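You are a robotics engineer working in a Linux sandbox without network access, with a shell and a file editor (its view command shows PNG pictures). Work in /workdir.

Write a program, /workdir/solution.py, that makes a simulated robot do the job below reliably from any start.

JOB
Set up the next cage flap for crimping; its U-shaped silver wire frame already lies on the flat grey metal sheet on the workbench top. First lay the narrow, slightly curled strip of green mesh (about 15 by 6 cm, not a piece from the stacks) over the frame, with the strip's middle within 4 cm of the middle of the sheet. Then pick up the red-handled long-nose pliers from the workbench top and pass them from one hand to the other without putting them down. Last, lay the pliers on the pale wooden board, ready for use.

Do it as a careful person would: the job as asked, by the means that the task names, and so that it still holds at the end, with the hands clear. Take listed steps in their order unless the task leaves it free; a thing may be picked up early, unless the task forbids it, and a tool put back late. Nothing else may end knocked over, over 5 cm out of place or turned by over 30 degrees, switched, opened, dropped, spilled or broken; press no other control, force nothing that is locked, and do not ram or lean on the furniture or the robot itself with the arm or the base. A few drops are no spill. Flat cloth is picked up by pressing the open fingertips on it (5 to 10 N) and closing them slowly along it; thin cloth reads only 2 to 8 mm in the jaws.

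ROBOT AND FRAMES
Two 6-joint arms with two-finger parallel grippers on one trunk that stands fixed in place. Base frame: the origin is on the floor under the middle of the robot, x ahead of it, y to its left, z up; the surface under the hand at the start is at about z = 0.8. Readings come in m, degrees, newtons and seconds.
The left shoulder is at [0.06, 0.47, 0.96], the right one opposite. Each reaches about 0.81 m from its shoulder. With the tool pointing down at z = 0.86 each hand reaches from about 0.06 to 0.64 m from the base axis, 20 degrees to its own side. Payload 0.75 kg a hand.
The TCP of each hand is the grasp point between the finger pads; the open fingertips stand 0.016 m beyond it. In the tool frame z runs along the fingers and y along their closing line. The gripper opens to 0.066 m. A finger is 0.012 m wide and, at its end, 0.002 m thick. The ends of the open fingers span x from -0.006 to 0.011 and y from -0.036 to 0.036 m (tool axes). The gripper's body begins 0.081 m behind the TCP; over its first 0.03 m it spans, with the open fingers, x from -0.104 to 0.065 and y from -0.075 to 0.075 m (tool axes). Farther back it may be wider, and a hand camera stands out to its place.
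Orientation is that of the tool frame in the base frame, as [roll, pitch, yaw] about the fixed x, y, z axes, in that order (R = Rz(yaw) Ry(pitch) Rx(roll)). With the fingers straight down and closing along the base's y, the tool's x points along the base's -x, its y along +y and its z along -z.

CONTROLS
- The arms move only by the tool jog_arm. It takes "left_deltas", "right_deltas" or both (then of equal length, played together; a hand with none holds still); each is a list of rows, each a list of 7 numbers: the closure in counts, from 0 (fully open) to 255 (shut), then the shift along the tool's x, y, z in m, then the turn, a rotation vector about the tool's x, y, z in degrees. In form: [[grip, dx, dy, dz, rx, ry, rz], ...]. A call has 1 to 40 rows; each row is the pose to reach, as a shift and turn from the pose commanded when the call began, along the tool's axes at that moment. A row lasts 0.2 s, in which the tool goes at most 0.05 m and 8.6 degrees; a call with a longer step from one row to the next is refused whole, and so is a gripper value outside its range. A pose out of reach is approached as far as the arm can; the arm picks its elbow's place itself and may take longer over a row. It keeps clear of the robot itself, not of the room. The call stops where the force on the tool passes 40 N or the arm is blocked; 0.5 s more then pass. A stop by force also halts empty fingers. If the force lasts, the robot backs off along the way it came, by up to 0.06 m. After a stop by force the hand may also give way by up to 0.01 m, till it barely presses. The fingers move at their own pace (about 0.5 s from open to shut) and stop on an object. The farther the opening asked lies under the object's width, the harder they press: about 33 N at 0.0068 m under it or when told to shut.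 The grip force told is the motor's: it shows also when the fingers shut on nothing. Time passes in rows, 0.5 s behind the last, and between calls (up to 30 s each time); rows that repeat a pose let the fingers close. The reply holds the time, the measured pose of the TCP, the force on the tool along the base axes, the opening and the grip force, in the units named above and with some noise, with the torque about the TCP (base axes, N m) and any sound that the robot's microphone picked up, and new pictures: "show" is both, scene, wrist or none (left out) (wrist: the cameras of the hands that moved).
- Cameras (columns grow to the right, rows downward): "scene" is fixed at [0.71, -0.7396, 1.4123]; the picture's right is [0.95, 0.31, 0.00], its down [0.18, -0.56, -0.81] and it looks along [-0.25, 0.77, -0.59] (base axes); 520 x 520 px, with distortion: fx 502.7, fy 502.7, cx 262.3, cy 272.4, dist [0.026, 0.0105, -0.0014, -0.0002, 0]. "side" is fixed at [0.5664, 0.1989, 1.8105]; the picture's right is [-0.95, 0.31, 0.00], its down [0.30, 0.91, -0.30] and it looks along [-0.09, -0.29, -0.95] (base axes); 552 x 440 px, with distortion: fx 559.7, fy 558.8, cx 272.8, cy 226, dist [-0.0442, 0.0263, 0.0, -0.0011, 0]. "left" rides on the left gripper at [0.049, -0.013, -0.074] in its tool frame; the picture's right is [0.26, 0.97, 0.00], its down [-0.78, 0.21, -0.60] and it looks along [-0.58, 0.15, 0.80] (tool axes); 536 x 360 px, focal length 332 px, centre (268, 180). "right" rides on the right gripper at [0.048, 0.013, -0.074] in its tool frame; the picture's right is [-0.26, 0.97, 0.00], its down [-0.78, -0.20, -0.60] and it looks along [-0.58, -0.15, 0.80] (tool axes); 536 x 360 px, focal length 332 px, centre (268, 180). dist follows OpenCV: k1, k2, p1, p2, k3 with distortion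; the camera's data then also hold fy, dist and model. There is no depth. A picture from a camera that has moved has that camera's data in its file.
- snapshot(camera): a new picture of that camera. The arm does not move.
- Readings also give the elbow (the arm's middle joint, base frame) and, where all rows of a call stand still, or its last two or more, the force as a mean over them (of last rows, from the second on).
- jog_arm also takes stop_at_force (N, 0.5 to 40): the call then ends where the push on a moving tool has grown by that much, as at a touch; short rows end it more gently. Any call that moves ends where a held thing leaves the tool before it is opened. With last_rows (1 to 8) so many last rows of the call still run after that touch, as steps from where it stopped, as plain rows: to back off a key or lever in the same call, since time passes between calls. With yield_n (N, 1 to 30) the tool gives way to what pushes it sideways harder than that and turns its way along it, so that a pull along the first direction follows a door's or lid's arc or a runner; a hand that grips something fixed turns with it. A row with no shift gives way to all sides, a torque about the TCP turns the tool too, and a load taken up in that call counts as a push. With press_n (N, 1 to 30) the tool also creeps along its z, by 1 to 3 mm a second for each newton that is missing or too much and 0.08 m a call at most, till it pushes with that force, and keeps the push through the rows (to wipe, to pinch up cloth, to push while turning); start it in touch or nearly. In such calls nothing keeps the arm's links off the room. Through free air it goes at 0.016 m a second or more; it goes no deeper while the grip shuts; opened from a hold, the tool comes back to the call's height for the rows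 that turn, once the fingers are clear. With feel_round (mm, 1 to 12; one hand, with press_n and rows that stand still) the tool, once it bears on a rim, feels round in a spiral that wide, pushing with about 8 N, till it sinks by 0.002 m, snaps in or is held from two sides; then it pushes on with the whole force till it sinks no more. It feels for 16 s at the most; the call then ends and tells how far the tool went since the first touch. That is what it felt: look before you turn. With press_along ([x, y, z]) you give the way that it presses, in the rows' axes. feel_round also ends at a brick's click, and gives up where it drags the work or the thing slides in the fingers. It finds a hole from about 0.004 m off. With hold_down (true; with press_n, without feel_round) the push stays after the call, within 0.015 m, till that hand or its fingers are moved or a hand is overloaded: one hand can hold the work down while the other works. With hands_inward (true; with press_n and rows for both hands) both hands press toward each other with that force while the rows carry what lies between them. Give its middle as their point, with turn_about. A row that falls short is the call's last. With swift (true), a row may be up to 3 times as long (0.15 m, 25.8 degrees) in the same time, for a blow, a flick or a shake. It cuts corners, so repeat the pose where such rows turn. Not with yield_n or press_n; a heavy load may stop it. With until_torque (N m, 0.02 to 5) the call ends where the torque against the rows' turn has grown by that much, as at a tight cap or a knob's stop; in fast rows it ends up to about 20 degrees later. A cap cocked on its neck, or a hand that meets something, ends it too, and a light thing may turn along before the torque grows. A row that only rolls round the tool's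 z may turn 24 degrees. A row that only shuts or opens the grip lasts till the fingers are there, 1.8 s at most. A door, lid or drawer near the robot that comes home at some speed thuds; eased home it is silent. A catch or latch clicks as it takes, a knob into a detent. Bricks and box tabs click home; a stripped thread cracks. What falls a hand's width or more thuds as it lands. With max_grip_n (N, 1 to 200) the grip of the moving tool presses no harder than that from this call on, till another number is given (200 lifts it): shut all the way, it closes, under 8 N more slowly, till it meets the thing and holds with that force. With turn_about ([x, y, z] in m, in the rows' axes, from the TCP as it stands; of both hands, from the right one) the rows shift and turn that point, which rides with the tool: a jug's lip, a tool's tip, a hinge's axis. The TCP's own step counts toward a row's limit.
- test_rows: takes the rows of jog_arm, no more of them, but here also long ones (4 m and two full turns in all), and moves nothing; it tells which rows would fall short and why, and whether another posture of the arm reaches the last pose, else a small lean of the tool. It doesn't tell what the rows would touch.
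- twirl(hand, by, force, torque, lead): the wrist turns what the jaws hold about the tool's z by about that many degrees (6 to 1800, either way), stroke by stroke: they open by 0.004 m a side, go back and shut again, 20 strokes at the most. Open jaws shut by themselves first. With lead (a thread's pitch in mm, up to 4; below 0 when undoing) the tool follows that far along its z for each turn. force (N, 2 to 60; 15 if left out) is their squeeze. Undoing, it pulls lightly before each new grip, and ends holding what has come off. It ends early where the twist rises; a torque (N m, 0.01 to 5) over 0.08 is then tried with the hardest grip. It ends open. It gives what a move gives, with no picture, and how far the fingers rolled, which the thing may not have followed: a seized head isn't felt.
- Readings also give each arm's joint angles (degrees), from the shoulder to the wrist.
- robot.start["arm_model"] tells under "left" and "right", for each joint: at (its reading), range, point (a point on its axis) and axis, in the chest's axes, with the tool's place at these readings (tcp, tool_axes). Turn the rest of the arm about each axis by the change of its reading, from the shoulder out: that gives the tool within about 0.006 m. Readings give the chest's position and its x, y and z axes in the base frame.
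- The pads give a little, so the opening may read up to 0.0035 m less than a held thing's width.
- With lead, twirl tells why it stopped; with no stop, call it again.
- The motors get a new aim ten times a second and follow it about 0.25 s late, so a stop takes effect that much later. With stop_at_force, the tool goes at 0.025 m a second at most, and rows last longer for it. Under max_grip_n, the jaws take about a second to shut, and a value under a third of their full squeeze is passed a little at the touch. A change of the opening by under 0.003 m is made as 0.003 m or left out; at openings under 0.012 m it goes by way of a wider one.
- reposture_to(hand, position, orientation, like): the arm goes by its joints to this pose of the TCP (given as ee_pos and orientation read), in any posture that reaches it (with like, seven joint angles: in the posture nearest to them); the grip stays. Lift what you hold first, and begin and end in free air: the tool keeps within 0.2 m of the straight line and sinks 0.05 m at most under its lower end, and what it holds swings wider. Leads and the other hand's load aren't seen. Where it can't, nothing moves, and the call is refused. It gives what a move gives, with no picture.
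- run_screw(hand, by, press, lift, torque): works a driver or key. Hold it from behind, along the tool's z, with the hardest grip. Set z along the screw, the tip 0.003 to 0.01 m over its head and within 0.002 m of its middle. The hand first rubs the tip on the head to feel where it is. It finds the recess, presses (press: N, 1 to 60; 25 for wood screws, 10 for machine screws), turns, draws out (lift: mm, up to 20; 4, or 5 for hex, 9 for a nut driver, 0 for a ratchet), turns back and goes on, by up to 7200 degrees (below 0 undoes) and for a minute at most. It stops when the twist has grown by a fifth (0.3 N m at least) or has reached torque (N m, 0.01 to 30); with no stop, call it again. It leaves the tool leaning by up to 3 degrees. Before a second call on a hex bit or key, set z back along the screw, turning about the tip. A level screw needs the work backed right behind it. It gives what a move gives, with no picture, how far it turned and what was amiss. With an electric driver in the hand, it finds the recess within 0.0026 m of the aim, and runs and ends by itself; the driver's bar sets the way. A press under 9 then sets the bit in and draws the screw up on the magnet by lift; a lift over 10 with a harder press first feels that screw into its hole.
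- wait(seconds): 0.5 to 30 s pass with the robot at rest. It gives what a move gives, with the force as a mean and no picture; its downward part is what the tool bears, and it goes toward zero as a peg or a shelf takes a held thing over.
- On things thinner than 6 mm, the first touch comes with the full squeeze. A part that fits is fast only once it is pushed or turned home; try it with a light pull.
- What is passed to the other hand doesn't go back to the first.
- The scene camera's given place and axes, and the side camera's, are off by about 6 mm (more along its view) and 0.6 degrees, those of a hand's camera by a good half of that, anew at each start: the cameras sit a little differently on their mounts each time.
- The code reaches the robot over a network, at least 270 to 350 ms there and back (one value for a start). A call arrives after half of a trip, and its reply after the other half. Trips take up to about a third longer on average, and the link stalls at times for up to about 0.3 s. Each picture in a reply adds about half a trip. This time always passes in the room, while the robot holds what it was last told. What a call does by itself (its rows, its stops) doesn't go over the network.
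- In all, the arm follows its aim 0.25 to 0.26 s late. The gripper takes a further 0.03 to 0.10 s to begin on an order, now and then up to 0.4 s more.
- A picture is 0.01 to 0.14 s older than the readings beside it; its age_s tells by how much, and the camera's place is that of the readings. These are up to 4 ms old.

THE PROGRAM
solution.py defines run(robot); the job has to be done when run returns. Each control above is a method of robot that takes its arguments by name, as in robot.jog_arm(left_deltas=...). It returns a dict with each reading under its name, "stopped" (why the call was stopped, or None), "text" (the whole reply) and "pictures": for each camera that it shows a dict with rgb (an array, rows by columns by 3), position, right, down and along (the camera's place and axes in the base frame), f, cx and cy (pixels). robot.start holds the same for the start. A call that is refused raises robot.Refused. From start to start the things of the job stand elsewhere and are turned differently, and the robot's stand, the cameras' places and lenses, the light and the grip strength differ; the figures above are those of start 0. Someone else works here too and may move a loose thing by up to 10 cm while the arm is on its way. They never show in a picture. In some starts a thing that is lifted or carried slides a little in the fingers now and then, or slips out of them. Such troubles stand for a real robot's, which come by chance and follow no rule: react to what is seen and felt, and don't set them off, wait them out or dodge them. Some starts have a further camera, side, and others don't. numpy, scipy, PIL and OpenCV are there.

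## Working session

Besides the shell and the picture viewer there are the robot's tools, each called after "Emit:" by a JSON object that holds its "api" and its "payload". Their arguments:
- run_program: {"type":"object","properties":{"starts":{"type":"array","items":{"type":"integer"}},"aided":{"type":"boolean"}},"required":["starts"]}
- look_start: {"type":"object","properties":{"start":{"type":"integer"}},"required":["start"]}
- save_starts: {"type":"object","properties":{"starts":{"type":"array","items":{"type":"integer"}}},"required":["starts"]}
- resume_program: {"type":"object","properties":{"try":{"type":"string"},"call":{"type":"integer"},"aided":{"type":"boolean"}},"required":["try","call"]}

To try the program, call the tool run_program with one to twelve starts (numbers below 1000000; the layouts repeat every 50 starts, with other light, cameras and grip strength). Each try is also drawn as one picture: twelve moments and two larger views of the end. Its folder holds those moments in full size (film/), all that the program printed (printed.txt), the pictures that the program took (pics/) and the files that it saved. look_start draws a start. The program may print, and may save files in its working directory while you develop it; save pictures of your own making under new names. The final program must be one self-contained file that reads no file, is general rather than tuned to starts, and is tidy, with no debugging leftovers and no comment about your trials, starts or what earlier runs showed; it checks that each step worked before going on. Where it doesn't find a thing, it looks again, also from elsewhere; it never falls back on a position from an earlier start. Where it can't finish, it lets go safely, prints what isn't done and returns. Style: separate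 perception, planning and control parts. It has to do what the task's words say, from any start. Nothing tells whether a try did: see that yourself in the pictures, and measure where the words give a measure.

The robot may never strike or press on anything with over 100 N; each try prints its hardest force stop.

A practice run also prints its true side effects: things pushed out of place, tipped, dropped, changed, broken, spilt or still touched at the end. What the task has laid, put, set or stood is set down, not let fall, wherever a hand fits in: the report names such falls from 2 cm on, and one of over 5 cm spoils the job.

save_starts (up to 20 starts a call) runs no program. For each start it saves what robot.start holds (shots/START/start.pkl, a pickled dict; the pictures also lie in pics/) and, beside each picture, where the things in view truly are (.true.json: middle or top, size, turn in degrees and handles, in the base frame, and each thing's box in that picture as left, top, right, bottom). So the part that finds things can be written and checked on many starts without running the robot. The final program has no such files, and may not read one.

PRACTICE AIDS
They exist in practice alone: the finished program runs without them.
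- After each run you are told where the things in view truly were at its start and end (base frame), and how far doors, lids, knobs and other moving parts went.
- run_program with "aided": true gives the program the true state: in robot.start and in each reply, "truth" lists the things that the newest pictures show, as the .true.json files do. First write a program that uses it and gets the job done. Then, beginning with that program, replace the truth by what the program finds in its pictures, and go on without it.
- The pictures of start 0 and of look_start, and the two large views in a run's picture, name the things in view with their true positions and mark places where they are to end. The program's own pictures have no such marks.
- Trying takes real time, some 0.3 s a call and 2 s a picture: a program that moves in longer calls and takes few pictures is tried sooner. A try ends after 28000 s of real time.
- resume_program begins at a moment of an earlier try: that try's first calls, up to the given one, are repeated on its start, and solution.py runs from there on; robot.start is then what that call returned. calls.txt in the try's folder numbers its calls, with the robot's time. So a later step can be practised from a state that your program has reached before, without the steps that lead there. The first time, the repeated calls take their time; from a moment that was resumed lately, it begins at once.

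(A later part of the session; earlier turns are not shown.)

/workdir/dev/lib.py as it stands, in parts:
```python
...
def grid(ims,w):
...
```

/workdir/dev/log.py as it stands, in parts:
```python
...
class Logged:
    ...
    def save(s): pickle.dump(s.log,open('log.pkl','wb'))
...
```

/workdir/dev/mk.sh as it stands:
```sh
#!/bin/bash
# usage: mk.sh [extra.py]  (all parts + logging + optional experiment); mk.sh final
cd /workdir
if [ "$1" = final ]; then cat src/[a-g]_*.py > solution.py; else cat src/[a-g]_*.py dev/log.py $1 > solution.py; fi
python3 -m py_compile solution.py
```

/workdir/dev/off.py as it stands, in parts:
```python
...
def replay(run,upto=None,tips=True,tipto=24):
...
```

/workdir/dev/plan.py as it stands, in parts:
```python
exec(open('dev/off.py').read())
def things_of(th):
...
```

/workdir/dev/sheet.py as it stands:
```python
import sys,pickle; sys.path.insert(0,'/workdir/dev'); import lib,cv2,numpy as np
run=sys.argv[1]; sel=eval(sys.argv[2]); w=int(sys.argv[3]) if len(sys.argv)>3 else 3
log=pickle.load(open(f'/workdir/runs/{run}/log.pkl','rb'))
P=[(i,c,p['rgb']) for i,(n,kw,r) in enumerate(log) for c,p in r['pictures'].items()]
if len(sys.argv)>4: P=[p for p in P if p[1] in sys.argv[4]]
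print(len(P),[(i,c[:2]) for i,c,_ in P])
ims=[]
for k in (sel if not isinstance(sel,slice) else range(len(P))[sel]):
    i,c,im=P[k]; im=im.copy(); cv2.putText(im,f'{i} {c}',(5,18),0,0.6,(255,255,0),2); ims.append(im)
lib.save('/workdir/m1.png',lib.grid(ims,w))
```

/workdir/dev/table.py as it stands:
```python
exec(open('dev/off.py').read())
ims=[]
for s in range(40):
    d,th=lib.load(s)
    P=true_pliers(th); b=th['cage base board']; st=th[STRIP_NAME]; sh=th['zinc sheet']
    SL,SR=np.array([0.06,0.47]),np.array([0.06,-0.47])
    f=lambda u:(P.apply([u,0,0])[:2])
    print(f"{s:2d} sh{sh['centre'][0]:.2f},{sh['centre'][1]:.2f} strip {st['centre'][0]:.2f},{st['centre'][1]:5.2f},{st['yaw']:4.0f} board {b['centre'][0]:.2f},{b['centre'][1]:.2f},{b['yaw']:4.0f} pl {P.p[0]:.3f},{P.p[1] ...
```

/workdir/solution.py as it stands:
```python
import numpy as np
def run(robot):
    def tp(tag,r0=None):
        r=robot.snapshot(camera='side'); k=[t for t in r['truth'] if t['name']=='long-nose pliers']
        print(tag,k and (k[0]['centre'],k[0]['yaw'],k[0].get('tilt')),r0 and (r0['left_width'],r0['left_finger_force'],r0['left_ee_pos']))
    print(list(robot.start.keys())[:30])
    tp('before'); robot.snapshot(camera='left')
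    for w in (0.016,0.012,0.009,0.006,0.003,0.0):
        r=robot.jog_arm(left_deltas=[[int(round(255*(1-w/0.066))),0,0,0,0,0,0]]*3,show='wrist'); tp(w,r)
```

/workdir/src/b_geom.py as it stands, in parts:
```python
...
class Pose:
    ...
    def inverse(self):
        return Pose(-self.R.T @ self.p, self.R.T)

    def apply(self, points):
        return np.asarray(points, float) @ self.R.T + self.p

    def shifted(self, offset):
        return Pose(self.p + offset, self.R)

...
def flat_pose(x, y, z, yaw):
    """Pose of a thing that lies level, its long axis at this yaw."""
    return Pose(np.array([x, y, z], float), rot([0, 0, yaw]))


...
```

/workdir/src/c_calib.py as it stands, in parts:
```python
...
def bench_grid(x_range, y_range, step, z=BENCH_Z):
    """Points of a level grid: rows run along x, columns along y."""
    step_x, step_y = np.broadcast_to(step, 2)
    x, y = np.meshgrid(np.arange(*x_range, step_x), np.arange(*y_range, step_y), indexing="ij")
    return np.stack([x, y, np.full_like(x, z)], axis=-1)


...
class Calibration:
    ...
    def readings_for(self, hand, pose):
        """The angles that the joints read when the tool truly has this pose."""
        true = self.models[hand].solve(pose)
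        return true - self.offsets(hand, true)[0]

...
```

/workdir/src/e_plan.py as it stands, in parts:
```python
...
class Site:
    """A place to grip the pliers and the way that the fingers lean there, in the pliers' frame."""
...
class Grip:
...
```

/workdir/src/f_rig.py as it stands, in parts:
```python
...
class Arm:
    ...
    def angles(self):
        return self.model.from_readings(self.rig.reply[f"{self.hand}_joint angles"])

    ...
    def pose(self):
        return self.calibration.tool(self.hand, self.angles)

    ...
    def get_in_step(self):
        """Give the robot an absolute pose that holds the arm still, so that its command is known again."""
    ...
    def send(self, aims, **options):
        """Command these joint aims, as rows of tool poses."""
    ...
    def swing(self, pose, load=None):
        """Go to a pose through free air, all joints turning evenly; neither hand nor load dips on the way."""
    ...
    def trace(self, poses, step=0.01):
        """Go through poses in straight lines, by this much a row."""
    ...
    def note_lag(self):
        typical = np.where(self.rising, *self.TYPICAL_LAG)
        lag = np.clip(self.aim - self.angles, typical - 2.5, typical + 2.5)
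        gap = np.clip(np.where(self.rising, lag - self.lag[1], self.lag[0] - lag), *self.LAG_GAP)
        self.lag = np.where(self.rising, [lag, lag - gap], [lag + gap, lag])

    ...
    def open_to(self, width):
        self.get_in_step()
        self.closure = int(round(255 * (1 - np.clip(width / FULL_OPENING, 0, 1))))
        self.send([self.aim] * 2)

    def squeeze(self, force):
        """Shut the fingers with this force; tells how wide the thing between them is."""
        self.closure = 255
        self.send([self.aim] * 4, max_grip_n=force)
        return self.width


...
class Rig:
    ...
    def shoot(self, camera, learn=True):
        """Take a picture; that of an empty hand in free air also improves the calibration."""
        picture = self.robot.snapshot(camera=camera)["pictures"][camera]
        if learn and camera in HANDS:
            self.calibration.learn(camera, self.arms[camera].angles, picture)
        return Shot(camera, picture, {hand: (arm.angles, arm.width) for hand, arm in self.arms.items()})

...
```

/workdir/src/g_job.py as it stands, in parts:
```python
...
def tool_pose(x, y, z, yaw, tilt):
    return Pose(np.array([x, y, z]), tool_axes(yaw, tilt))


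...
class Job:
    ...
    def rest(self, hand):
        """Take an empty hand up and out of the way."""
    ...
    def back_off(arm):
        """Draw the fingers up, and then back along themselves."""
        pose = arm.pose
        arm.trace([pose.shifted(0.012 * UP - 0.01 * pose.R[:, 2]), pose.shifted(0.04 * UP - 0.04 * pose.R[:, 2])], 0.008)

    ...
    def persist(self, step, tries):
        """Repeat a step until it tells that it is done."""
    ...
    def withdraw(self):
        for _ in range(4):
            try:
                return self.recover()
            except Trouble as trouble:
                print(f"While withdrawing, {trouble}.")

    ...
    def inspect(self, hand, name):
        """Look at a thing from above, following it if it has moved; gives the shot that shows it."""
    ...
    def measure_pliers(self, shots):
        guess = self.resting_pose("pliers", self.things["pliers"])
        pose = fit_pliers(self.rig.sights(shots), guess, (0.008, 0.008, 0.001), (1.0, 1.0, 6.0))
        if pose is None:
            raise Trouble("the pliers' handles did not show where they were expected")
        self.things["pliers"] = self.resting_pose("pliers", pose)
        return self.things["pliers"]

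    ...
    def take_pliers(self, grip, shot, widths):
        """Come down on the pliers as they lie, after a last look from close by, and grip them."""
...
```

```bash
cd /workdir; ls runs/021_start9 runs/021_start9/pics; cat runs/021_start9/printed.txt; python3 dev/table.py; cat runs/020_start9/notes.txt | tail -40
```

```text
runs/021_start9:
calls.txt
film
film.png
pics
printed.txt
solution.py

runs/021_start9/pics:
092_side.json
092_side.png
093_left.json
093_left.png
095_left.json
095_left.png
096_side.json
096_side.png
097_left.json
097_left.png
098_side.json
098_side.png
099_left.json
099_left.png
100_side.json
100_side.png
101_left.json
101_left.png
103_side.json
103_side.png
104_left.json
104_left.png
105_side.json
105_side.png
106_left.json
106_left.png
107_side.json
107_side.png
['stopped', 'text', 'time_s', 'left_ee_pos', 'left_orientation', 'left_ft_force', 'left_ft_torque', 'left_width', 'left_finger_force', 'left_joint angles', 'left_elbow', 'right_ee_pos', 'right_orientation', 'right_ft_force', 'right_ft_torque', 'right_width', 'right_finger_force', 'right_joint angles', 'right_elbow', "left joints allow a turn about the tool's z of", 'chest position', 'chest axes', 'truth', 'pictures', 'arm_model']
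before ([0.673, -0.04, 0.807], 136.0, 0) None
0.016 ([0.673, -0.04, 0.807], 136.0, 0) (0.0158, 0.0, [0.6147, 0.0014, 0.8155])
0.012 ([0.673, -0.04, 0.807], 136.0, 0) (0.0119, 0.1, [0.6149, 0.0013, 0.8155])
0.009 ([0.673, -0.04, 0.807], 136.0, 0) (0.0097, 3.2, [0.6151, 0.0014, 0.8155])
0.006 ([0.68, -0.044, 0.807], 138.0, 2) (0.0058, 9.1, [0.6155, 0.0014, 0.8154])
0.003 ([0.691, -0.052, 0.807], 137.0, 0) (0.004, 0.0, [0.6152, 0.0011, 0.8154])
0.0 ([0.691, -0.052, 0.807], 137.0, 0) (0.0, 26.1, [0.6151, 0.001, 0.8154])
 0 sh0.46,-0.23 strip 0.48,-0.04,   1 board 0.33,0.16,  84 pl 0.751, 0.011, 156  L: 0.79 0.87 0.90 -170  R: 0.82 0.87 0.88  121 True
 1 sh0.41,-0.23 strip 0.37,-0.03, 165 board 0.31,0.22, -85 pl 0.676,-0.081,  68  L: 0.81 0.84 0.85  110  R: 0.77 0.69 0.67   36 True
 2 sh0.41,-0.18 strip 0.33, 0.02,  56 board 0.35,0.28,  82 pl 0.630, 0.052,  68  L: 0.70 0.72 0.73  104  R: 0.81 0.73 0.71   26 True
 3 sh0.41,-0.23 strip 0.36,-0.04,-129 board 0.35,0.19,  88 pl 0.606, 0.015, -62  L: 0.75 0.67 0.64  -22  R: 0.72 0.74 0.75 -104 True
 4 sh0.41,-0.23 strip 0.32,-0.03,  64 board 0.35,0.19,  95 pl 0.594,-0.038,-178  L: 0.71 0.77 0.79 -134  R: 0.65 0.72 0.75  143 True
 5 sh0.41,-0.23 strip 0.35,-0.06, -39 board 0.29,0.15,  82 pl 0.552,-0.002,  75  L: 0.66 0.70 0.72  119  R: 0.72 0.64 0.62   31 True
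 6 sh0.41,-0.18 strip 0.37,-0.02, 147 board 0.36,0.23, -86 pl 0.545, 0.050, 133  L: 0.60 0.68 0.72  174  R: 0.72 0.71 0.71   86 True
 7 sh0.46,-0.18 strip 0.34, 0.01,   7 board 0.40,0.23,  78 pl 0.645, 0.085,  99  L: 0.67 0.73 0.75  132  R: 0.83 0.78 0.77   55 True
 8 sh0.41,-0.18 strip 0.29,-0.02, 171 board 0.38,0.20,   0 pl 0.695, 0.065,-177  L: 0.72 0.79 0.81 -144  R: 0.79 0.86 0.89  143 True
 9 sh0.41,-0.23 strip 0.38,-0.06,  57 board 0.35,0.16,  96 pl 0.649,-0.030, 136  L: 0.73 0.82 0.85  176  R: 0.73 0.74 0.75   99 True
10 sh0.41,-0.23 strip 0.31,-0.04, 178 board 0.34,0.17, -74 pl 0.651, 0.016,   8  L: 0.78 0.72 0.70   46  R: 0.80 0.73 0.70  -31 True
11 sh0.41,-0.18 strip 0.39, 0.01, 122 board 0.35,0.24,  82 pl 0.698, 0.013, 129  L: 0.74 0.83 0.86  165  R: 0.80 0.80 0.81   92 True
12 sh0.41,-0.23 strip 0.33,-0.02,-134 board 0.31,0.21,-118 pl 0.659,-0.106,-167  L: 0.81 0.86 0.87 -123  R: 0.66 0.74 0.77  162 True
13 sh0.41,-0.28 strip 0.31,-0.08,-164 board 0.38,0.10,   0 pl 0.696,-0.054,-151  L: 0.81 0.84 0.85 -111  R: 0.71 0.80 0.83  176 True
14 sh0.41,-0.18 strip 0.40,-0.05,   6 board 0.32,0.22,  73 pl 0.611, 0.019,-108  L: 0.73 0.70 0.69  -69  R: 0.70 0.77 0.80 -150 True
15 sh0.41,-0.23 strip 0.42,-0.02,   3 board 0.38,0.15,   0 pl 0.632,-0.052, 177  L: 0.74 0.81 0.83 -141  R: 0.67 0.74 0.77  141 True
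16 sh0.46,-0.23 strip 0.38,-0.03, 145 board 0.43,0.15,   0 pl 0.561,-0.032,-135  L: 0.71 0.71 0.71  -90  R: 0.62 0.71 0.74 -176 True
17 sh0.46,-0.23 strip 0.36,-0.02,  34 board 0.43,0.15,   0 pl 0.721,-0.012,-153  L: 0.80 0.84 0.85 -117  R: 0.76 0.85 0.88  172 True
18 sh0.46,-0.18 strip 0.39,-0.01,  -8 board 0.34,0.26,  96 pl 0.582, 0.067,  81  L: 0.64 0.68 0.70  119  R: 0.79 0.71 0.69   35 True
19 sh0.41,-0.23 strip 0.35,-0.03, 163 board 0.38,0.15,   0 pl 0.683,-0.005,-151  L: 0.77 0.80 0.82 -114  R: 0.73 0.82 0.85  172 True
20 sh0.41,-0.18 strip 0.35, 0.01,  96 board 0.38,0.20,   0 pl 0.659,-0.028,   9  L: 0.81 0.75 0.73   49  R: 0.78 0.71 0.68  -27 True
21 sh0.41,-0.18 strip 0.37, 0.04,  94 board 0.38,0.20,   0 pl 0.555, 0.004,  25  L: 0.70 0.66 0.66   68  R: 0.73 0.64 0.61  -19 True
22 sh0.46,-0.23 strip 0.43,-0.03, 106 board 0.35,0.20, -68 pl 0.717,-0.025,-139  L: 0.81 0.83 0.84 -102  R: 0.75 0.84 0.87 -173 True
23 sh0.41,-0.23 strip 0.26,-0.05,  93 board 0.32,0.16,  86 pl 0.652,-0.065,-172  L: 0.77 0.83 0.85 -130  R: 0.68 0.76 0.78  154 True
24 sh0.41,-0.23 strip 0.32,-0.07,-144 board 0.35,0.19, -97 pl 0.663,-0.025, -83  L: 0.81 0.75 0.73  -44  R: 0.73 0.77 0.79 -119 True
25 sh0.41,-0.28 strip 0.36,-0.06,  61 board 0.38,0.10,   0 pl 0.542,-0.054, 163  L: 0.67 0.75 0.78 -150  R: 0.61 0.66 0.68  122 True
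26 sh0.41,-0.18 strip 0.36, 0.02, -76 board 0.31,0.29, -70 pl 0.545, 0.063,  11  L: 0.66 0.61 0.59   51  R: 0.76 0.69 0.66  -37 True
27 sh0.46,-0.23 strip 0.43,-0.05,  38 board 0.43,0.15,   0 pl 0.616,-0.075,-122  L: 0.79 0.77 0.77  -78  R: 0.64 0.72 0.75 -157 True
28 sh0.41,-0.23 strip 0.29,-0.03, -14 board 0.38,0.15,   0 pl 0.649,-0.073,-179  L: 0.77 0.83 0.86 -136  R: 0.67 0.75 0.77  147 True
29 sh0.46,-0.28 strip 0.38,-0.05,-147 board 0.43,0.10,   0 pl 0.743,-0.095,-175  L: 0.85 0.92 0.94 -135  R: 0.74 0.82 0.85  156 True
30 sh0.41,-0.23 strip 0.36,-0.01, 154 board 0.36,0.20,  95 pl 0.649,-0.132,-177  L: 0.81 0.87 0.89 -131  R: 0.64 0.72 0.75  153 True
31 sh0.41,-0.23 strip 0.29,-0.02,-114 board 0.38,0.15,   0 pl 0.588,-0.008, -92  L: 0.74 0.69 0.67  -50  R: 0.67 0.73 0.75 -133 True
32 sh0.41,-0.23 strip 0.39,-0.04, 102 board 0.30,0.20, -91 pl 0.591, 0.072, 100  L: 0.63 0.70 0.72  137  R: 0.79 0.73 0.72   54 True
33 sh0.41,-0.23 strip 0.34,-0.01, 130 board 0.34,0.22, 103 pl 0.566,-0.076, -26  L: 0.79 0.70 0.67   21  R: 0.66 0.62 0.61  -64 True
34 sh0.41,-0.23 strip 0.34,-0.06,  22 board 0.33,0.16,  74 pl 0.650,-0.114, 134  L: 0.79 0.87 0.91  179  R: 0.68 0.70 0.71  103 True
35 sh0.41,-0.18 strip 0.49, 0.04,  88 board 0.31,0.24,-120 pl 0.626, 0.065, 172  L: 0.66 0.73 0.76 -152  R: 0.75 0.81 0.83  129 True
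36 sh0.46,-0.23 strip 0.42,-0.06, -94 board 0.43,0.15,   0 pl 0.716,-0.041,-111  L: 0.85 0.82 0.81  -73  R: 0.75 0.82 0.85 -144 True
37 sh0.41,-0.28 strip 0.33,-0.12, -28 board 0.36,0.09, -89 pl 0.643,-0.099, -91  L: 0.85 0.79 0.77  -47  R: 0.67 0.72 0.74 -123 True
38 sh0.41,-0.18 strip 0.31,-0.01, 107 board 0.38,0.20,   0 pl 0.658,-0.068, 103  L: 0.77 0.84 0.87  145  R: 0.74 0.71 0.70   69 True
39 sh0.41,-0.23 strip 0.49,-0.07, -35 board 0.33,0.27,  70 pl 0.698,-0.006, -38  L: 0.84 0.75 0.72   -1  R: 0.80 0.78 0.77  -74 True
55 search [1] . -> <(0.393,-0.239,0.809 y167 t0) 0.8736> mesh_cue
55 strip_is_laid -> True 
55 pliers_move . -> <[l (0.04, 0.0) t50 k0] [13]> 
56 swing (0.240,-0.330,1.080 y180 t10) -> None err [ 1.2  0.2 -2.3] dz 2.4 0.6 F [10.5, 8.0, 5.4] e95 p101
57 swing (0.545,0.022,0.922 y139 t30) -> None err [6.8 6.2 7.2] dz -9.6 1.7 F [-18.7, 18.1, -1.6] e35 p58
58 search [1] . -> <(0.649,-0.033,0.807 y136 t0) 0.8342> red_cue
58 measure_pliers [1] -> (0.647,-0.031,0.807 y136 t0) 
58 pliers_move . -> <[l (0.04, 0.0) t50 k0] [13]> 
59 swing (0.614,0.000,0.848 y136 t50) None -> None err [-2.   0.9 -2.9] dz 3.4 0.5 F [2.8, -4.1, 5.0] e38 p24
60 trace [1] 0.005 -> None err [1.4 0.7 1. ] dz -1.7 0.3 F [-23.2, 17.6, 3.9] e37 p24
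61 trace [1] 0.005 -> None err [1.3 1.2 1.3] dz -1.8 0.3 F [8.5, -5.1, -6.6] e37 p24
62 trace [1] 0.005 -> None err [ 2.  -0.   1.3] dz -2.4 0.2 F [7.5, -4.9, -6.5] e37 p24
63 trace [1] 0.005 -> None err [ 2.  -1.1  1.4] dz -2.4 0.3 F [15.6, -10.5, -7.7] e37 p24
64 measure_pliers [2] -> (0.646,-0.032,0.807 y137 t0) 
66 trace [1] 0.005 -> None err [ 1.1 -2.8  0.6] dz -1.2 0.5 F [-7.2, 4.6, 5.9] e37 p23
67 trace [1] 0.005 -> None err [-1.3 -1.2  0.6] dz 0.6 0.5 F [16.4, -14.6, -6.1] e37 p22
68 trace [1] 0.005 -> None err [1.7 0.4 0.7] dz -1.8 0.3 F [9.6, -10.1, -6.8] e37 p23
69 trace [1] 0.005 -> None err [ 3.1 -0.1  0.7] dz -2.8 0.7 F [-2.8, 1.6, -7.1] e37 p23
70 trace [1] 0.005 -> None err [-0.1  0.3  0.1] dz 0.0 0.1 F [10.9, -9.1, -6.4] e37 p23
71 trace [1] 0.004 -> None err [-0.9  0.5  0.4] dz 0.4 0.4 F [-22.8, 15.3, 5.7] e37 p21
72 squeeze 200 -> 0 
74 trace [2] 0.008 -> None err [-5.2  0.6 -0.2] dz 4.1 0.9 F [20.3, -16.1, -6.9] e51 p20
76 trace [2] 0.008 -> None err [-4.8  0.6  0.1] dz 3.6 0.7 F [18.5, -15.4, -4.2] e59 p23
77 swing (0.220,0.380,1.080 y180 t10) -> None err [ 3.3 -1.6 -5.7] dz 6.2 3.1 F [9.4, -5.7, 4.8] e101 p104
77 pliers_move . -> <[l (0.04, 0.0) t50 k0] [13]> 
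78 swing (0.544,0.023,0.922 y139 t30) -> None err [4.  1.7 6.6] dz -7.7 0.9 F [-16.1, 15.6, -1.2] e36 p57
79 search [1] . -> <(0.724,-0.113,0.807 y139 t0) 0.6871> red_cue
80 swing (0.534,0.008,0.928 y139 t40) -> None err [ 7.6 -0.6 10.2] dz -12.7 1.1 F [21.0, -20.0, -1.1] e50 p39
81 search [1] . -> <(0.723,-0.114,0.807 y140 t0) 0.6769> red_cue
81 measure_pliers [1] -> (0.725,-0.115,0.807 y139 t0) 
81 pliers_move . RAISED there is no way to reach the pliers
82 swing (0.220,0.380,1.080 y180 t10) -> None err [ 4.4  0.6 -3.6] dz 4.3 2.4 F [10.0, -6.3, 4.7] e102 p104
82 pliers_move . RAISED there is no way to reach the pliers
82 pliers_move . RAISED there is no way to reach the pliers
82 pliers_move . RAISED there is no way to reach the pliers
82 pliers_move . RAISED there is no way to reach the pliers
82 pliers_move . RAISED there is no way to reach the pliers
82 pliers_move . RAISED there is no way to reach the pliers
82 pliers_move . RAISED there is no way to reach the pliers
82 pliers_move . RAISED there is no way to reach the pliers
```

```bash
cd /workdir; python3 - <<'E'
import sys; sys.path.insert(0,'dev'); import lib,cv2,numpy as np
from PIL import Image
ims=[]
for n in ('093','097','099','101','104'):
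    im=np.array(Image.open(f'runs/021_start9/pics/{n}_left.png').convert('RGB'))
    c=im[40:320,130:410]; c=cv2.resize(c,None,fx=2,fy=2,interpolation=cv2.INTER_CUBIC); cv2.putText(c,n,(5,20),0,0.7,(255,255,0),2); ims.append(c)
im=np.array(Image.open('runs/020_start9/pics/'+sorted(f for f in __import__('os').listdir('runs/020_start9/pics') if 'left.png' in f)[-4]).convert('RGB'))
ims.append(cv2.resize(im[40:320,130:410],None,fx=2,fy=2,interpolation=cv2.INTER_CUBIC))
lib.save('m1.png',lib.grid(ims,3))
E
```

```text
(no output)
```

View /workdir/m1.png

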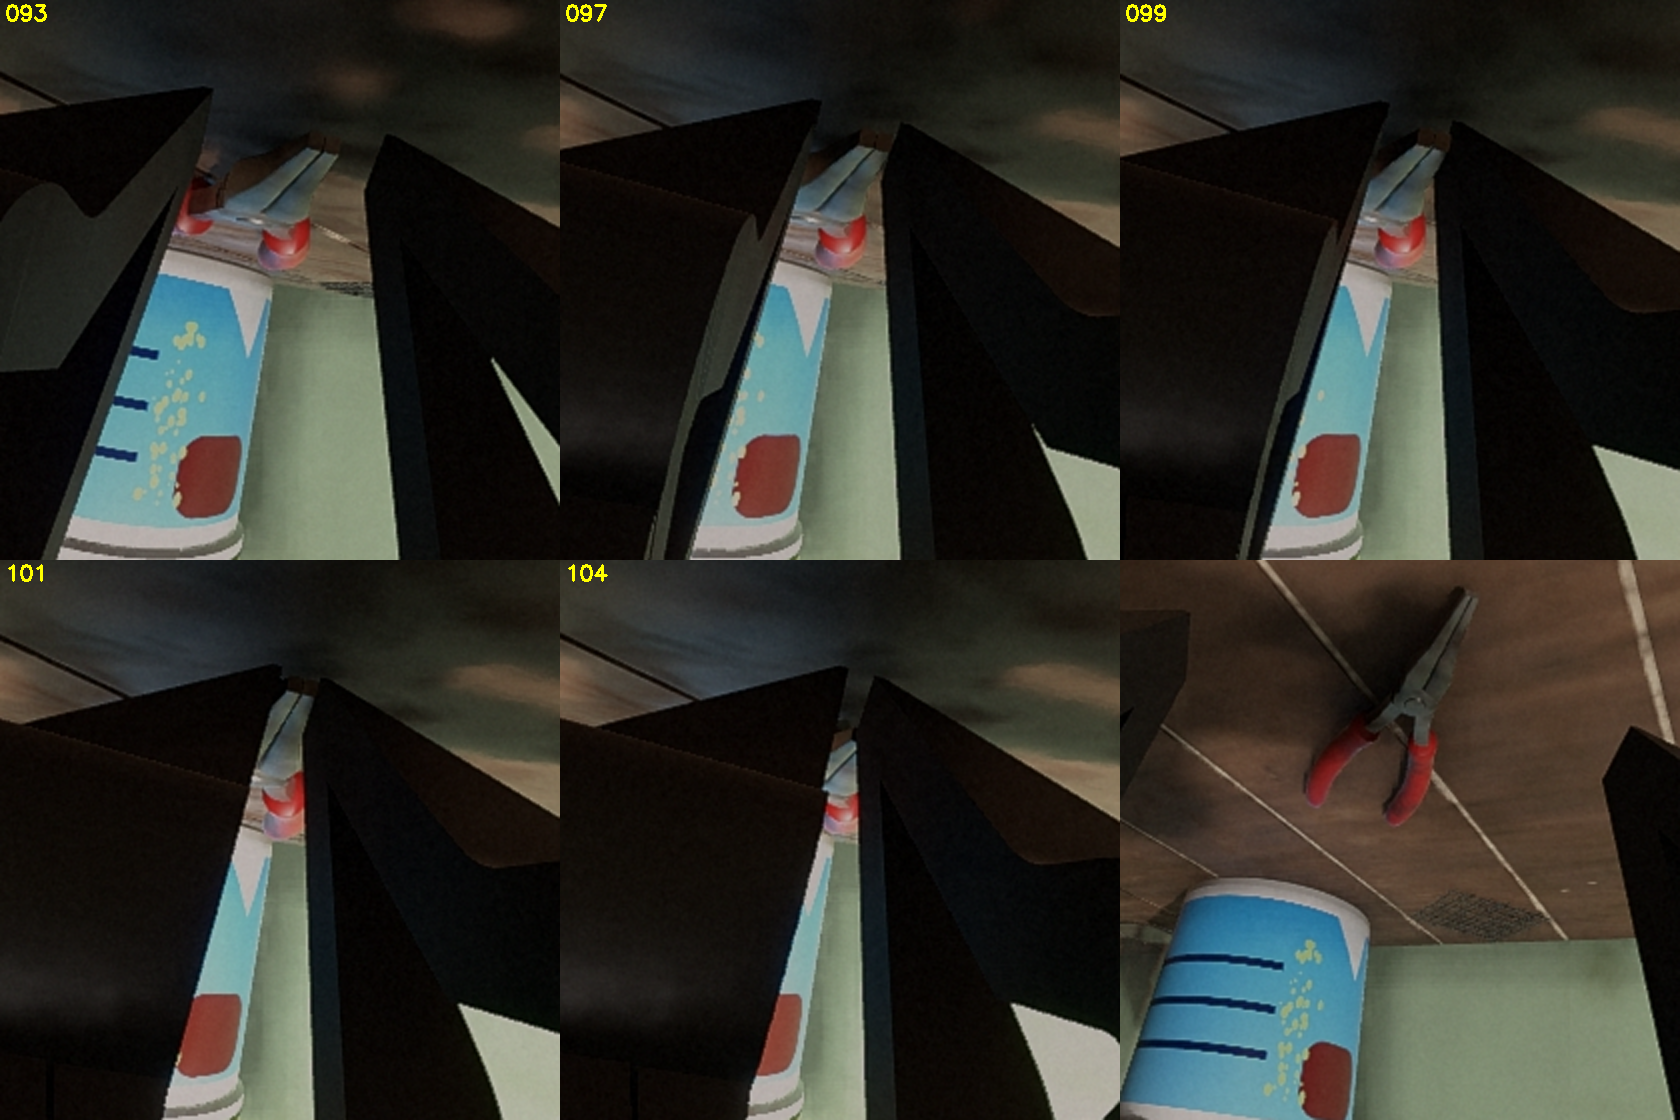

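```bash
cd /workdir; cat > dev/res.py <<'E'
"""usage: res.py RUN exp.py -> solution.py that resumes with RUN's calibration and calls experiment(job, robot)"""
exec(open('dev/off.py').read())
import subprocess
log,C,V,th=replay(sys.argv[1])
src=open(sys.argv[2]).read()
head=f'''
STATE=np.array({C.state.tolist()})
MOUNTS={{{",".join(f'"{h}":Pose(np.array({C.mounts[h].p.tolist()}),np.array({C.mounts[h].R.tolist()}))' for h in HANDS)}}}
CAMS={[c for c in log[0][2]["pictures"] if c not in HANDS]}
def _run(robot):
    robot.start['pictures']={{c:robot.snapshot(camera=c)['pictures'][c] for c in ['left','right']+CAMS}}
    job=Job(robot); C=job.rig.calibration; C.state=STATE.copy(); C.mounts=MOUNTS; C.shots=[0]; C.learn=lambda *a:None
    for a in job.arms.values(): a.closure=int(round(255*(1-a.width/0.066)))
    sights=job.rig.sights([job.rig.shoot(c) for c in CAMS])
    th={{t['name']:t for t in truth(robot,None)}}
    f=lambda n,z,d=0: flat_pose(*th[n]['centre'][:2],z,th[n]['yaw']+d)
    job.things=dict(sheet=f('zinc sheet',0.802,90),board=f('cage base board',0.815),strip=f('curled fifteen by six centimetre mesh panel',0.8133),pliers=tpl(robot)[0])
    job.clutter=np.zeros(bench_grid(*BENCH_AREA,MAP_STEP/3)[::3,::3].shape[:2])
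    experiment(job,robot)
def truth(robot,name):
    out=[]
    for c in CAMS[::-1]:
        out+=robot.snapshot(camera=c)['truth']
        k=[t for t in out if t['name']==name]
        if k: return k[0]
    return None if name else out
def tpl(robot):
    t=truth(robot,'long-nose pliers')
    if t is None: return None,None
    P=flat_pose(*t['centre'],t['yaw']); return flat_pose(*P.apply([0.024,0.0097,0]),t['yaw']),t.get('tilt')
'''
open('/tmp/exp.py','w').write(head+src)
subprocess.run(['dev/mk.sh','/tmp/exp.py'])
E
cat > dev/e12.py <<'E'
def experiment(job,robot):
    arm=job.arms['left']; job.resting.add('right')
    arm.get_in_step(); job.back_off(arm); arm.open_to(0.066)
    for u,force,tilt in ((0.040,2,50),(0.040,3.5,50),(0.030,3.5,50),(0.030,6,50),(0.020,6,50),(0.020,12,45),(0.010,12,45),(0.010,200,45)):
        grip=Grip('left',Site(u,0,180,0.03,()),tilt)
        try:
            shot=job.inspect('left','pliers'); job.measure_pliers([shot])
            job.grasp=lambda *a:None
            job.take_pliers(grip,shot,None)
            P0,_=tpl(robot); w=arm.squeeze(force); P1,t1=tpl(robot); here=arm.pose
            arm.trace([here.shifted(0.02*P0.R[:,0]+0.001*UP)],0.005); P2,t2=tpl(robot); w2=arm.width; moved=(arm.pose.p-here.p)@P0.R[:,0]
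            print(f'u{u} F{force} w{w*1e3:.1f} f{job.rig.reply["left_finger_force"]} shift',P0.inverse().apply(P1.p)*1e3,t1,f'| pull {moved*1e3:.0f} w{w2*1e3:.1f}',P0.inverse().apply(P2.p)*1e3,t2)
            arm.open_to(0.03); job.back_off(arm); arm.open_to(0.066)
        except Trouble as e:
            print(u,force,e); job.rest('left')
E
python3 dev/res.py 020_start9 dev/e12.py; ls -la solution.py
```

```text
-rw-r--r-- 1 agent agent 80550 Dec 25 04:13 solution.py
```

Emit:
{"api": "resume_program", "payload": {"try": "020_start9", "call": 71, "aided": true}}

```text
start 9: the program ran to its end; ended at 377 s after 161 calls; force stops 0; side effects: nose pliers was dragged, not carried; picture: runs/022_start9/film.png
truly, at the start (base frame, m): curled fifteen by six centimetre mesh panel middle [0.384, -0.058, 0.807], turned 57.0 degrees; zinc sheet middle [0.41, -0.23, 0.801], turned -90.0 degrees; long-nose pliers middle [0.673, -0.04, 0.807], turned 136.0 degrees; cage base board middle [0.354, 0.159, 0.807], turned 96.0 degrees; wire frame middle [0.451, -0.209, 0.803], turned -90.0 degrees; bottle cap middle [0.589, -0.431, 0.995], turned -70.0 degrees; water bottle middle [0.589, -0.431, 0.899], turned -70.0 degrees
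truly, at the end (base frame, m): curled fifteen by six centimetre mesh panel middle [0.391, -0.237, 0.811], turned -13.0 degrees; zinc sheet middle [0.41, -0.23, 0.801], turned -90.0 degrees; long-nose pliers middle [0.617, 0.003, 0.807], turned 139.0 degrees; cage base board middle [0.354, 0.159, 0.807], turned 96.0 degrees; long-nose pliers handle middle [0.617, -0.028, 0.807], turned to -0.0 degrees (shut 0.0, open 30.0); spike stand middle [0.726, 0.133, 0.867], turned -90.0 degrees; mesh square middle [0.741, 0.133, 0.848], turned -90.0 degrees; mesh square middle [0.742, 0.133, 0.846], turned -90.0 degrees; mesh square middle [0.742, 0.133, 0.844], turned -90.0 degrees; mesh square middle [0.742, 0.133, 0.842], turned -90.0 degrees; mesh square middle [0.742, 0.133, 0.838], turned -91.0 degrees; mesh square middle [0.743, 0.133, 0.84], turned -90.0 degrees; mesh square middle [0.743, 0.132, 0.836], turned -91.0 degrees; mesh square middle [0.742, 0.134, 0.834], turned -93.0 degrees; mesh square middle [0.743, 0.133, 0.832], turned -91.0 degrees; mesh square middle [0.743, 0.133, 0.828], turned -90.0 degrees
truly, parts that move: long-nose pliers handle turns from 0 (shut) to 30 (open) degrees: 0 at the start, 0 to 0 on the way, -0 at the end; row of wire ends turns from 0 (shut) to 100 (open) degrees: -0 at the start, -0 to -0 on the way, -0 at the end; row of wire tips turns from 0 (shut) to 120 (open) degrees: -0 at the start, -0 to -0 on the way, -0 at the end; row of wire tips turns from 0 (shut) to 120 (open) degrees: -0 at the start, -0 to -0 on the way, -0 at the end; row of wire tips turns from 0 (shut) to 120 (open) degrees: -0 at the start, -0 to -0 on the way, -0 at the end; row of wire tips turns from 0 (shut) to 120 (open) degrees: -0 at the start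, -0 to -0 on the way, -0 at the end; row of wire tips turns from 0 (shut) to 120 (open) degrees: -0 at the start, -0 to -0 on the way, -0 at the end; row of wire ends turns from 0 (shut) to 100 (open) degrees: -0 at the start, -0 to -0 on the way, -0 at the end
u0.04 F2 w9.4 f2.6 shift [0. 0. 0.] 0 | pull 18 w9.0 [17.  -0.3  0. ] 1
0.04 3.5 the left hand was stopped: stopped in row 2 (left hand): the held thing left the tool; the commanded pose is now the measured one
u0.03 F3.5 w12.6 f3.6 shift [-0.5  2.7  0. ] 0 | pull 21 w12.6 [19.4  3.7  0. ] 0
0.03 6 the fingers did not get down beside the pliers
u0.02 F6 w15.1 f7.7 shift [0.6 1.1 0. ] 0 | pull 20 w15.1 [19.7  1.1  0. ] 1
u0.02 F12 w15.1 f9.4 shift [ 0.2 -0.4  0. ] 0 | pull 21 w15.1 [21.2 -1.1  0. ] 0
0.01 12 the fingers did not get down beside the pliers
u0.01 F200 w14.4 f32.9 shift [-0.8  1.2  0. ] 1 | pull 19 w14.4 [18.4  3.7  0. ] 1
```

```bash
cd /workdir; cat runs/022_start9/notes.txt | cut -c1-170 | sed -n 1,200p | grep -n "trace\|squeeze\|!" | sed -n 20,62p; tail -3 runs/022_start9/calls.txt
cat > dev/e13.py <<'E'
def experiment(job,robot):
    job.resting.add('right'); job.first_hand='left'
    job.persist(job.pass_pliers,3); job.persist(job.lay_pliers,2); job.withdraw()
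E
python3 dev/res.py 020_start9 dev/e13.py
```

```text
30:46 squeeze 3.5 RAISED the left hand was stopped: stopped in row 2 (left hand): the held thing left the tool; the commanded pose is now the measured one
31:48 trace [2] 0.008 -> None err [ 7.  -1.8  4.7] dz -8.4 0.7 F [14.1, -12.7, -7.4] e58 p17
37:54 trace [1] 0.005 -> None err [-0.4 -0.3  1.2] dz -0.5 0.3 F [-9.1, 5.9, 4.5] e20 p32
39:57 trace [1] 0.005 -> None err [ 2.2 -1.1  1.7] dz -2.8 0.3 F [-11.7, 10.1, 3.1] e22 p30
40:58 trace [1] 0.005 -> None err [ 1.9 -2.5  1.6] dz -2.5 0.5 F [12.0, -10.0, -2.8] e22 p30
41:59 trace [1] 0.005 -> None err [ 1.  -0.2  0.9] dz -1.3 0.3 F [23.7, -20.1, -4.8] e22 p30
42:60 trace [1] 0.005 -> None err [1.  1.1 0.9] dz -1.3 0.4 F [12.4, -10.8, -4.8] e22 p30
43:61 trace [1] 0.005 -> None err [1.9 1.9 1.1] dz -2.2 0.3 F [26.1, -20.1, -6.8] e22 p30
44:62 trace [1] 0.004 -> None err [-0.4 -0.3 -1. ] dz 0.9 0.2 F [2.7, -3.5, 4.8] e22 p29
45:64 squeeze 3.5 -> 0.0126 
46:66 trace [1] 0.005 -> None err [ 1.7 -1.7  0.7] dz -1.7 0.2 F [24.4, -20.7, -6.3] e37 p21
47:69 trace [2] 0.008 -> None err [3.9 0.6 2. ] dz -4.3 0.5 F [19.3, -15.1, -5.9] e52 p21
52:74 trace [1] 0.005 -> None err [-1.3 -0.2  0.1] dz 1.0 0.4 F [-12.7, 10.5, 4.7] e34 p25
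54:77 trace [1] 0.005 -> None err [0.6 0.9 0.4] dz -0.7 0.2 F [4.5, -3.3, 5.5] e35 p23
55:78 trace [1] 0.005 -> None err [3.3 0.9 1.9] dz -3.7 0.4 F [-12.4, 11.4, 4.2] e36 p23
56:79 trace [1] 0.005 -> None err [ 3.  -1.1  1.9] dz -3.5 0.4 F [10.1, -8.9, -6.6] e36 p23
57:80 trace [1] 0.005 -> None err [3.5 0.4 1.7] dz -3.7 0.4 F [-0.5, 1.8, -7.3] e35 p24
58:81 trace [1] 0.005 -> None err [-0.   0.   0.2] dz -0.1 0.2 F [-2.0, -0.6, -7.4] e35 p24
59:82 trace [1] 0.004 -> None err [-6.1  0.6 -3.5] dz 6.9 0.6 F [4.6, -4.2, 6.1] e35 p22
60:83 trace [2] 0.008 -> None err [-5.8  0.3 -0.9] dz 5.0 0.8 F [20.2, -16.2, -6.9] e49 p21
66:89 trace [1] 0.005 -> None err [0.4 2.1 0.8] dz -0.8 0.4 F [-24.2, 21.4, 3.1] e29 p27
67:90 trace [1] 0.005 -> None err [-1.5 -0.3  1.2] dz 0.4 0.2 F [-18.7, 15.4, 4.3] e28 p28
68:91 trace [1] 0.005 -> None err [ 5.9 -1.5  3.1] dz -6.5 0.9 F [23.3, -19.7, -3.8] e29 p29
69:92 trace [1] 0.005 -> None err [ 4.5 -1.2  3.1] dz -5.5 0.3 F [16.7, -13.6, -6.4] e29 p28
71:95 trace [1] 0.005 -> None err [-1.1  1.8  0.2] dz 0.7 0.9 F [-24.6, 18.2, 4.9] e29 p26
72:96 trace [1] 0.005 -> None err [-0.9  1.2  0.6] dz 0.3 0.5 F [3.0, -1.9, 1.5] e29 p26
73:97 trace [1] 0.005 -> None err [ 2.6 -0.5  0.7] dz -2.4 0.6 F [-7.6, 7.3, -5.3] e29 p27
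74:98 trace [1] 0.005 -> None err [-2.  -0.4 -0.7] dz 2.0 0.1 F [-5.0, 5.6, -3.8] e28 p27
75:99 trace [1] 0.005 -> None err [ 0.5 -1.5  1. ] dz -1.0 0.4 F [23.9, -18.6, -4.1] e29 p26
76:100 trace [1] 0.004 -> None err [-0.4 -0.1 -0.5] dz 0.6 0.5 F [-25.8, 20.3, 5.2] e29 p25
77:102 squeeze 6 -> 0.0151 
78:104 trace [1] 0.005 -> None err [1.6 0.7 1.2] dz -2.0 0.3 F [24.1, -21.2, -8.4] e42 p18
79:107 trace [2] 0.008 -> None err [ 4.1 -0.9  2.8] dz -5.0 0.2 F [17.8, -15.8, -7.4] e55 p17
84:112 trace [1] 0.005 -> None err [-3.5  0.3 -0.8] dz 3.1 0.7 F [-17.8, 14.9, 2.1] e36 p30
85:113 trace [1] 0.005 -> None err [5.  1.1 2.1] dz -5.1 1.1 F [-17.9, 13.8, 2.3] e36 p31
86:114 trace [1] 0.005 -> None err [-0.3  1.2  0.9] dz -0.4 0.3 F [8.8, -7.2, -3.9] e36 p31
87:115 trace [1] 0.005 -> None err [ 1.1 -0.7  2. ] dz -2.2 0.1 F [23.9, -21.9, -5.0] e36 p30
89:118 trace [1] 0.005 -> None err [-0.7 -0.3 -0.1] dz 0.5 0.4 F [-20.7, 16.4, 3.8] e36 p29
90:119 trace [1] 0.004 -> None err [-1.   0.8 -0.4] dz 1.0 0.3 F [-20.4, 16.1, 6.2] e36 p28
91:121 squeeze 12 -> 0.0151 
92:123 trace [1] 0.005 -> None err [1.7 1.6 0.7] dz -1.7 0.4 F [23.3, -18.8, -8.2] e47 p22
93:126 trace [2] 0.008 -> None err [ 1.3 -0.6  2. ] dz -2.3 0.1 F [17.8, -15.4, -6.1] e58 p24
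99:133 trace [1] 0.005 -> None err [0.4 0.6 1.9] dz -1.6 0.3 F [-11.3, 11.1, 4.2] e41 p26
230 372.9 s jog_arm
231 375.7 s jog_arm
232 377.1 s jog_arm
```

Emit:
{"api": "resume_program", "payload": {"try": "022_start9", "call": 232, "aided": true}}

```text
start 9: the program ran to its end; ended at 442 s after 40 calls; force stops 0; side effects: nose pliers was dragged, not carried; picture: runs/023_start9/film.png
truly, at the start (base frame, m): curled fifteen by six centimetre mesh panel middle [0.384, -0.058, 0.807], turned 57.0 degrees; zinc sheet middle [0.41, -0.23, 0.801], turned -90.0 degrees; long-nose pliers middle [0.673, -0.04, 0.807], turned 136.0 degrees; cage base board middle [0.354, 0.159, 0.807], turned 96.0 degrees; wire frame middle [0.451, -0.209, 0.803], turned -90.0 degrees; bottle cap middle [0.589, -0.431, 0.995], turned -70.0 degrees; water bottle middle [0.589, -0.431, 0.899], turned -70.0 degrees
truly, at the end (base frame, m): curled fifteen by six centimetre mesh panel middle [0.391, -0.237, 0.811], turned -13.0 degrees; zinc sheet middle [0.41, -0.23, 0.801], turned -90.0 degrees; long-nose pliers middle [0.617, 0.003, 0.807], turned 139.0 degrees; cage base board middle [0.354, 0.159, 0.807], turned 96.0 degrees; wire frame middle [0.451, -0.209, 0.803], turned -90.0 degrees; bottle cap middle [0.589, -0.431, 0.995], turned -70.0 degrees; water bottle middle [0.589, -0.431, 0.899], turned -70.0 degrees
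truly, parts that move: long-nose pliers handle turns from 0 (shut) to 30 (open) degrees: 0 at the start, 0 to 0 on the way, -0 at the end; row of wire tips turns from 0 (shut) to 120 (open) degrees: -0 at the start, -0 to -0 on the way, -0 at the end; row of wire ends turns from 0 (shut) to 100 (open) degrees: 0 at the start, 0 to 0 on the way, 0 at the end; row of wire ends turns from 0 (shut) to 100 (open) degrees: 0 at the start, 0 to 0 on the way, 0 at the end; row of wire tips turns from 0 (shut) to 120 (open) degrees: -0 at the start, -0 to -0 on the way, -0 at the end; row of wire tips turns from 0 (shut) to 120 (open) degrees: -0 at the start, -0 to -0 on the way, -0 at the end; row of wire tips turns from 0 (shut) to 120 (open) degrees: -0 at the start, -0 to -0 on the way, -0 at the end; row of wire ends turns from 0 (shut) to 100 (open) degrees: -0 at the start, -0 to -0 on the way, -0 at the end
Trying again: the pliers' handles did not show where they were expected.
Trying again: the pliers' handles did not show where they were expected.
Trying again: the pliers' handles did not show where they were expected.
Traceback (most recent call last):
  File "solution.py", line 1580, in run
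    try: _run(robot)
         ~~~~^^^^^^^
  File "solution.py", line 1597, in _run
    experiment(job,robot)
    ~~~~~~~~~~^^^^^^^^^^^
  File "solution.py", line 1611, in experiment
    job.persist(job.pass_pliers,3); job.persist(job.lay_pliers,2); job.withdraw()
    ~~~~~~~~~~~^^^^^^^^^^^^^^^^^^^
  File "solution.py", line 1278, in persist
    raise Trouble(reason)
<run_path>.Trouble: the pliers' handles did not show where they were expected
```

```bash
cd /workdir; cut -c1-170 runs/023_start9/notes.txt | head -24; python3 dev/sheet.py 023_start9 'slice(0,6)' 3 'left'
```

```text
9 pliers_move . -> <[l NECK t51 k0.0] None> 
11 swing (0.534,0.041,0.890 y139 t30) -> None err [ 0.2 -0.3  0.3] dz -0.3 0.2 F [-16.6, 16.6, 0.1] e50 p47
12 search [1] . -> <(0.594,0.008,0.807 y138 t0) 0.7593> red_cue
12 measure_pliers [1] -> (0.593,0.009,0.807 y139 t0) 
12 pliers_move . -> <[l NECK t51 k0.0] None> 
13 swing (0.630,-0.006,0.848 y153 t51) None -> None err [ 2.5  2.  -0. ] dz -1.9 0.6 F [-20.2, 20.7, 5.3] e24 p33
14 trace [1] 0.005 -> None err [-1.7 -1.2  1.1] dz 0.6 0.5 F [-23.1, 22.8, 3.4] e23 p33
15 trace [1] 0.005 -> None err [ 5.3 -2.   3.4] dz -6.3 0.3 F [23.7, -20.9, -7.2] e24 p32
16 trace [1] 0.005 -> None err [ 5.6 -1.   2. ] dz -5.6 0.7 F [24.3, -25.2, -9.7] e24 p32
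17 trace [1] 0.005 -> None err [ 0.3  1.6 -0.2] dz -0.2 0.7 F [14.7, -16.1, -7.9] e24 p33
18 measure_pliers [2] RAISED the pliers' handles did not show where they were expected
19 trace [2] 0.008 -> None err [-3.8  0.7 -0.6] dz 3.3 0.4 F [22.8, -21.9, -5.2] e40 p32
20 swing (0.220,0.380,1.080 y180 t10) -> None err [ 4.6  0.9 -9.5] dz 10.1 2.6 F [9.3, -6.8, 5.3] e101 p105
20 pliers_move . -> <[l NECK t51 k0.0] None> 
21 swing (0.535,0.039,0.890 y139 t30) -> None err [6.6 5.9 7. ] dz -9.4 1.1 F [-15.7, 14.7, 0.8] e49 p47
22 search [1] . -> <(0.593,0.010,0.807 y138 t0) 0.73> red_cue
22 measure_pliers [1] -> (0.592,0.011,0.807 y139 t0) 
22 pliers_move . -> <[l NECK t51 k0.0] None> 
23 swing (0.628,-0.004,0.848 y153 t51) None -> None err [ 2.5  0.8 -0.5] dz -1.6 0.5 F [-19.1, 19.9, 4.7] e27 p32
24 trace [1] 0.005 -> None err [-2.3 -1.8  0.5] dz 1.5 0.7 F [-21.0, 22.3, 4.1] e25 p32
25 trace [1] 0.005 -> None err [-2.8 -0.7  0.4] dz 1.9 0.5 F [11.4, -12.3, -3.4] e25 p32
26 trace [1] 0.005 -> None err [7.4 0.8 3.5] dz -8.0 0.8 F [21.3, -21.8, -5.0] e26 p32
27 trace [1] 0.005 -> None err [-2.6  0.5  0.2] dz 1.9 0.2 F [-6.5, 6.3, -4.8] e25 p32
28 measure_pliers [2] RAISED the pliers' handles did not show where they were expected
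8 [(0, 'le'), (1, 'le'), (12, 'le'), (18, 'le'), (22, 'le'), (28, 'le'), (32, 'le'), (38, 'le')]
```

View /workdir/m1.png

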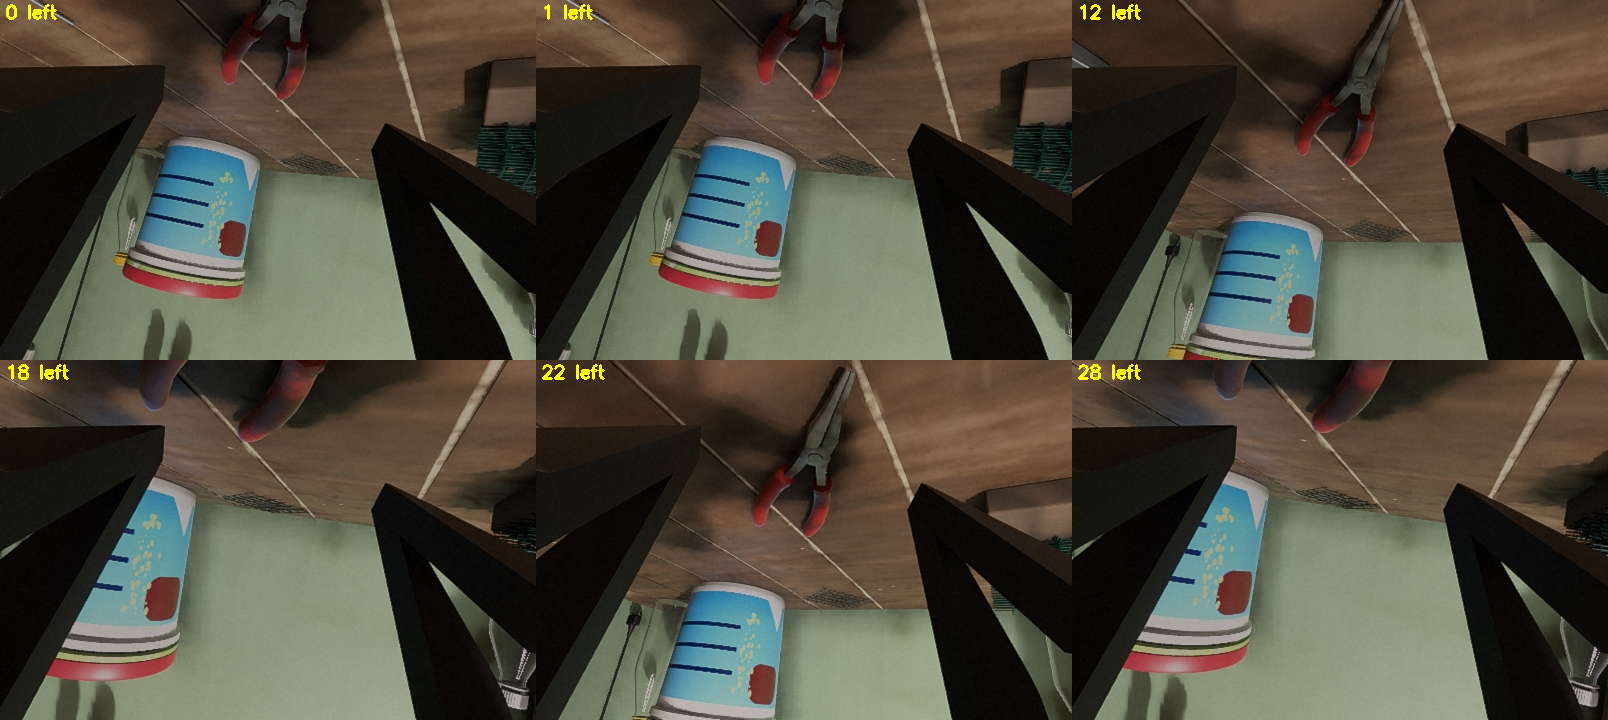

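```bash
cd /workdir; cat > dev/e14.py <<'E'
def experiment(job,robot):
    arm=job.arms['left']; job.resting.add('right')
    arm.get_in_step(); job.back_off(arm)
    def err(pose): h=arm.pose; return np.r_[(h.p-pose.p)@rot([0,0,pose.yaw])*1e3]
    def reapproach(pose,run):
        arm.note_lag()
        goal=job.rig.calibration.readings_for('left',pose); e=goal-arm.angles; d=np.where(arm.rising,1,-1)
        off=np.abs(e)>arm.DEAD_BAND
        final=arm.aim+e*off
        back=final-off*d*(arm.lag[0]-arm.lag[1]+run)
        arm.send([back,back,back+(final-back)*0.6,back+(final-back)*0.85,final])
        return e
    np.set_printoptions(precision=2)
    for x,y,yaw,t in ((0.63,0.0,-27,51),(0.60,0.03,-40,45),(0.55,0.05,20,44),(0.40,0.0,-60,5),(0.36,0.05,30,0)):
      for run in (0.3,0.7):
        pose=tool_pose(x,y,0.85,yaw,t)
        arm.swing(pose.shifted(0.03*UP-0.02*pose.R[:,2])); arm.trace([pose],0.005); o=f'{x} e{arm.angles[2]:.0f} run{run} {err(pose).round(1)}'
        for k in range(3):
            e=reapproach(pose,run); o+=f' > {err(pose).round(1)}'
        print(o, (job.rig.calibration.readings_for('left',pose)-arm.angles).round(2))
E
python3 dev/res.py 020_start9 dev/e14.py
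```

```text
(no output)
```

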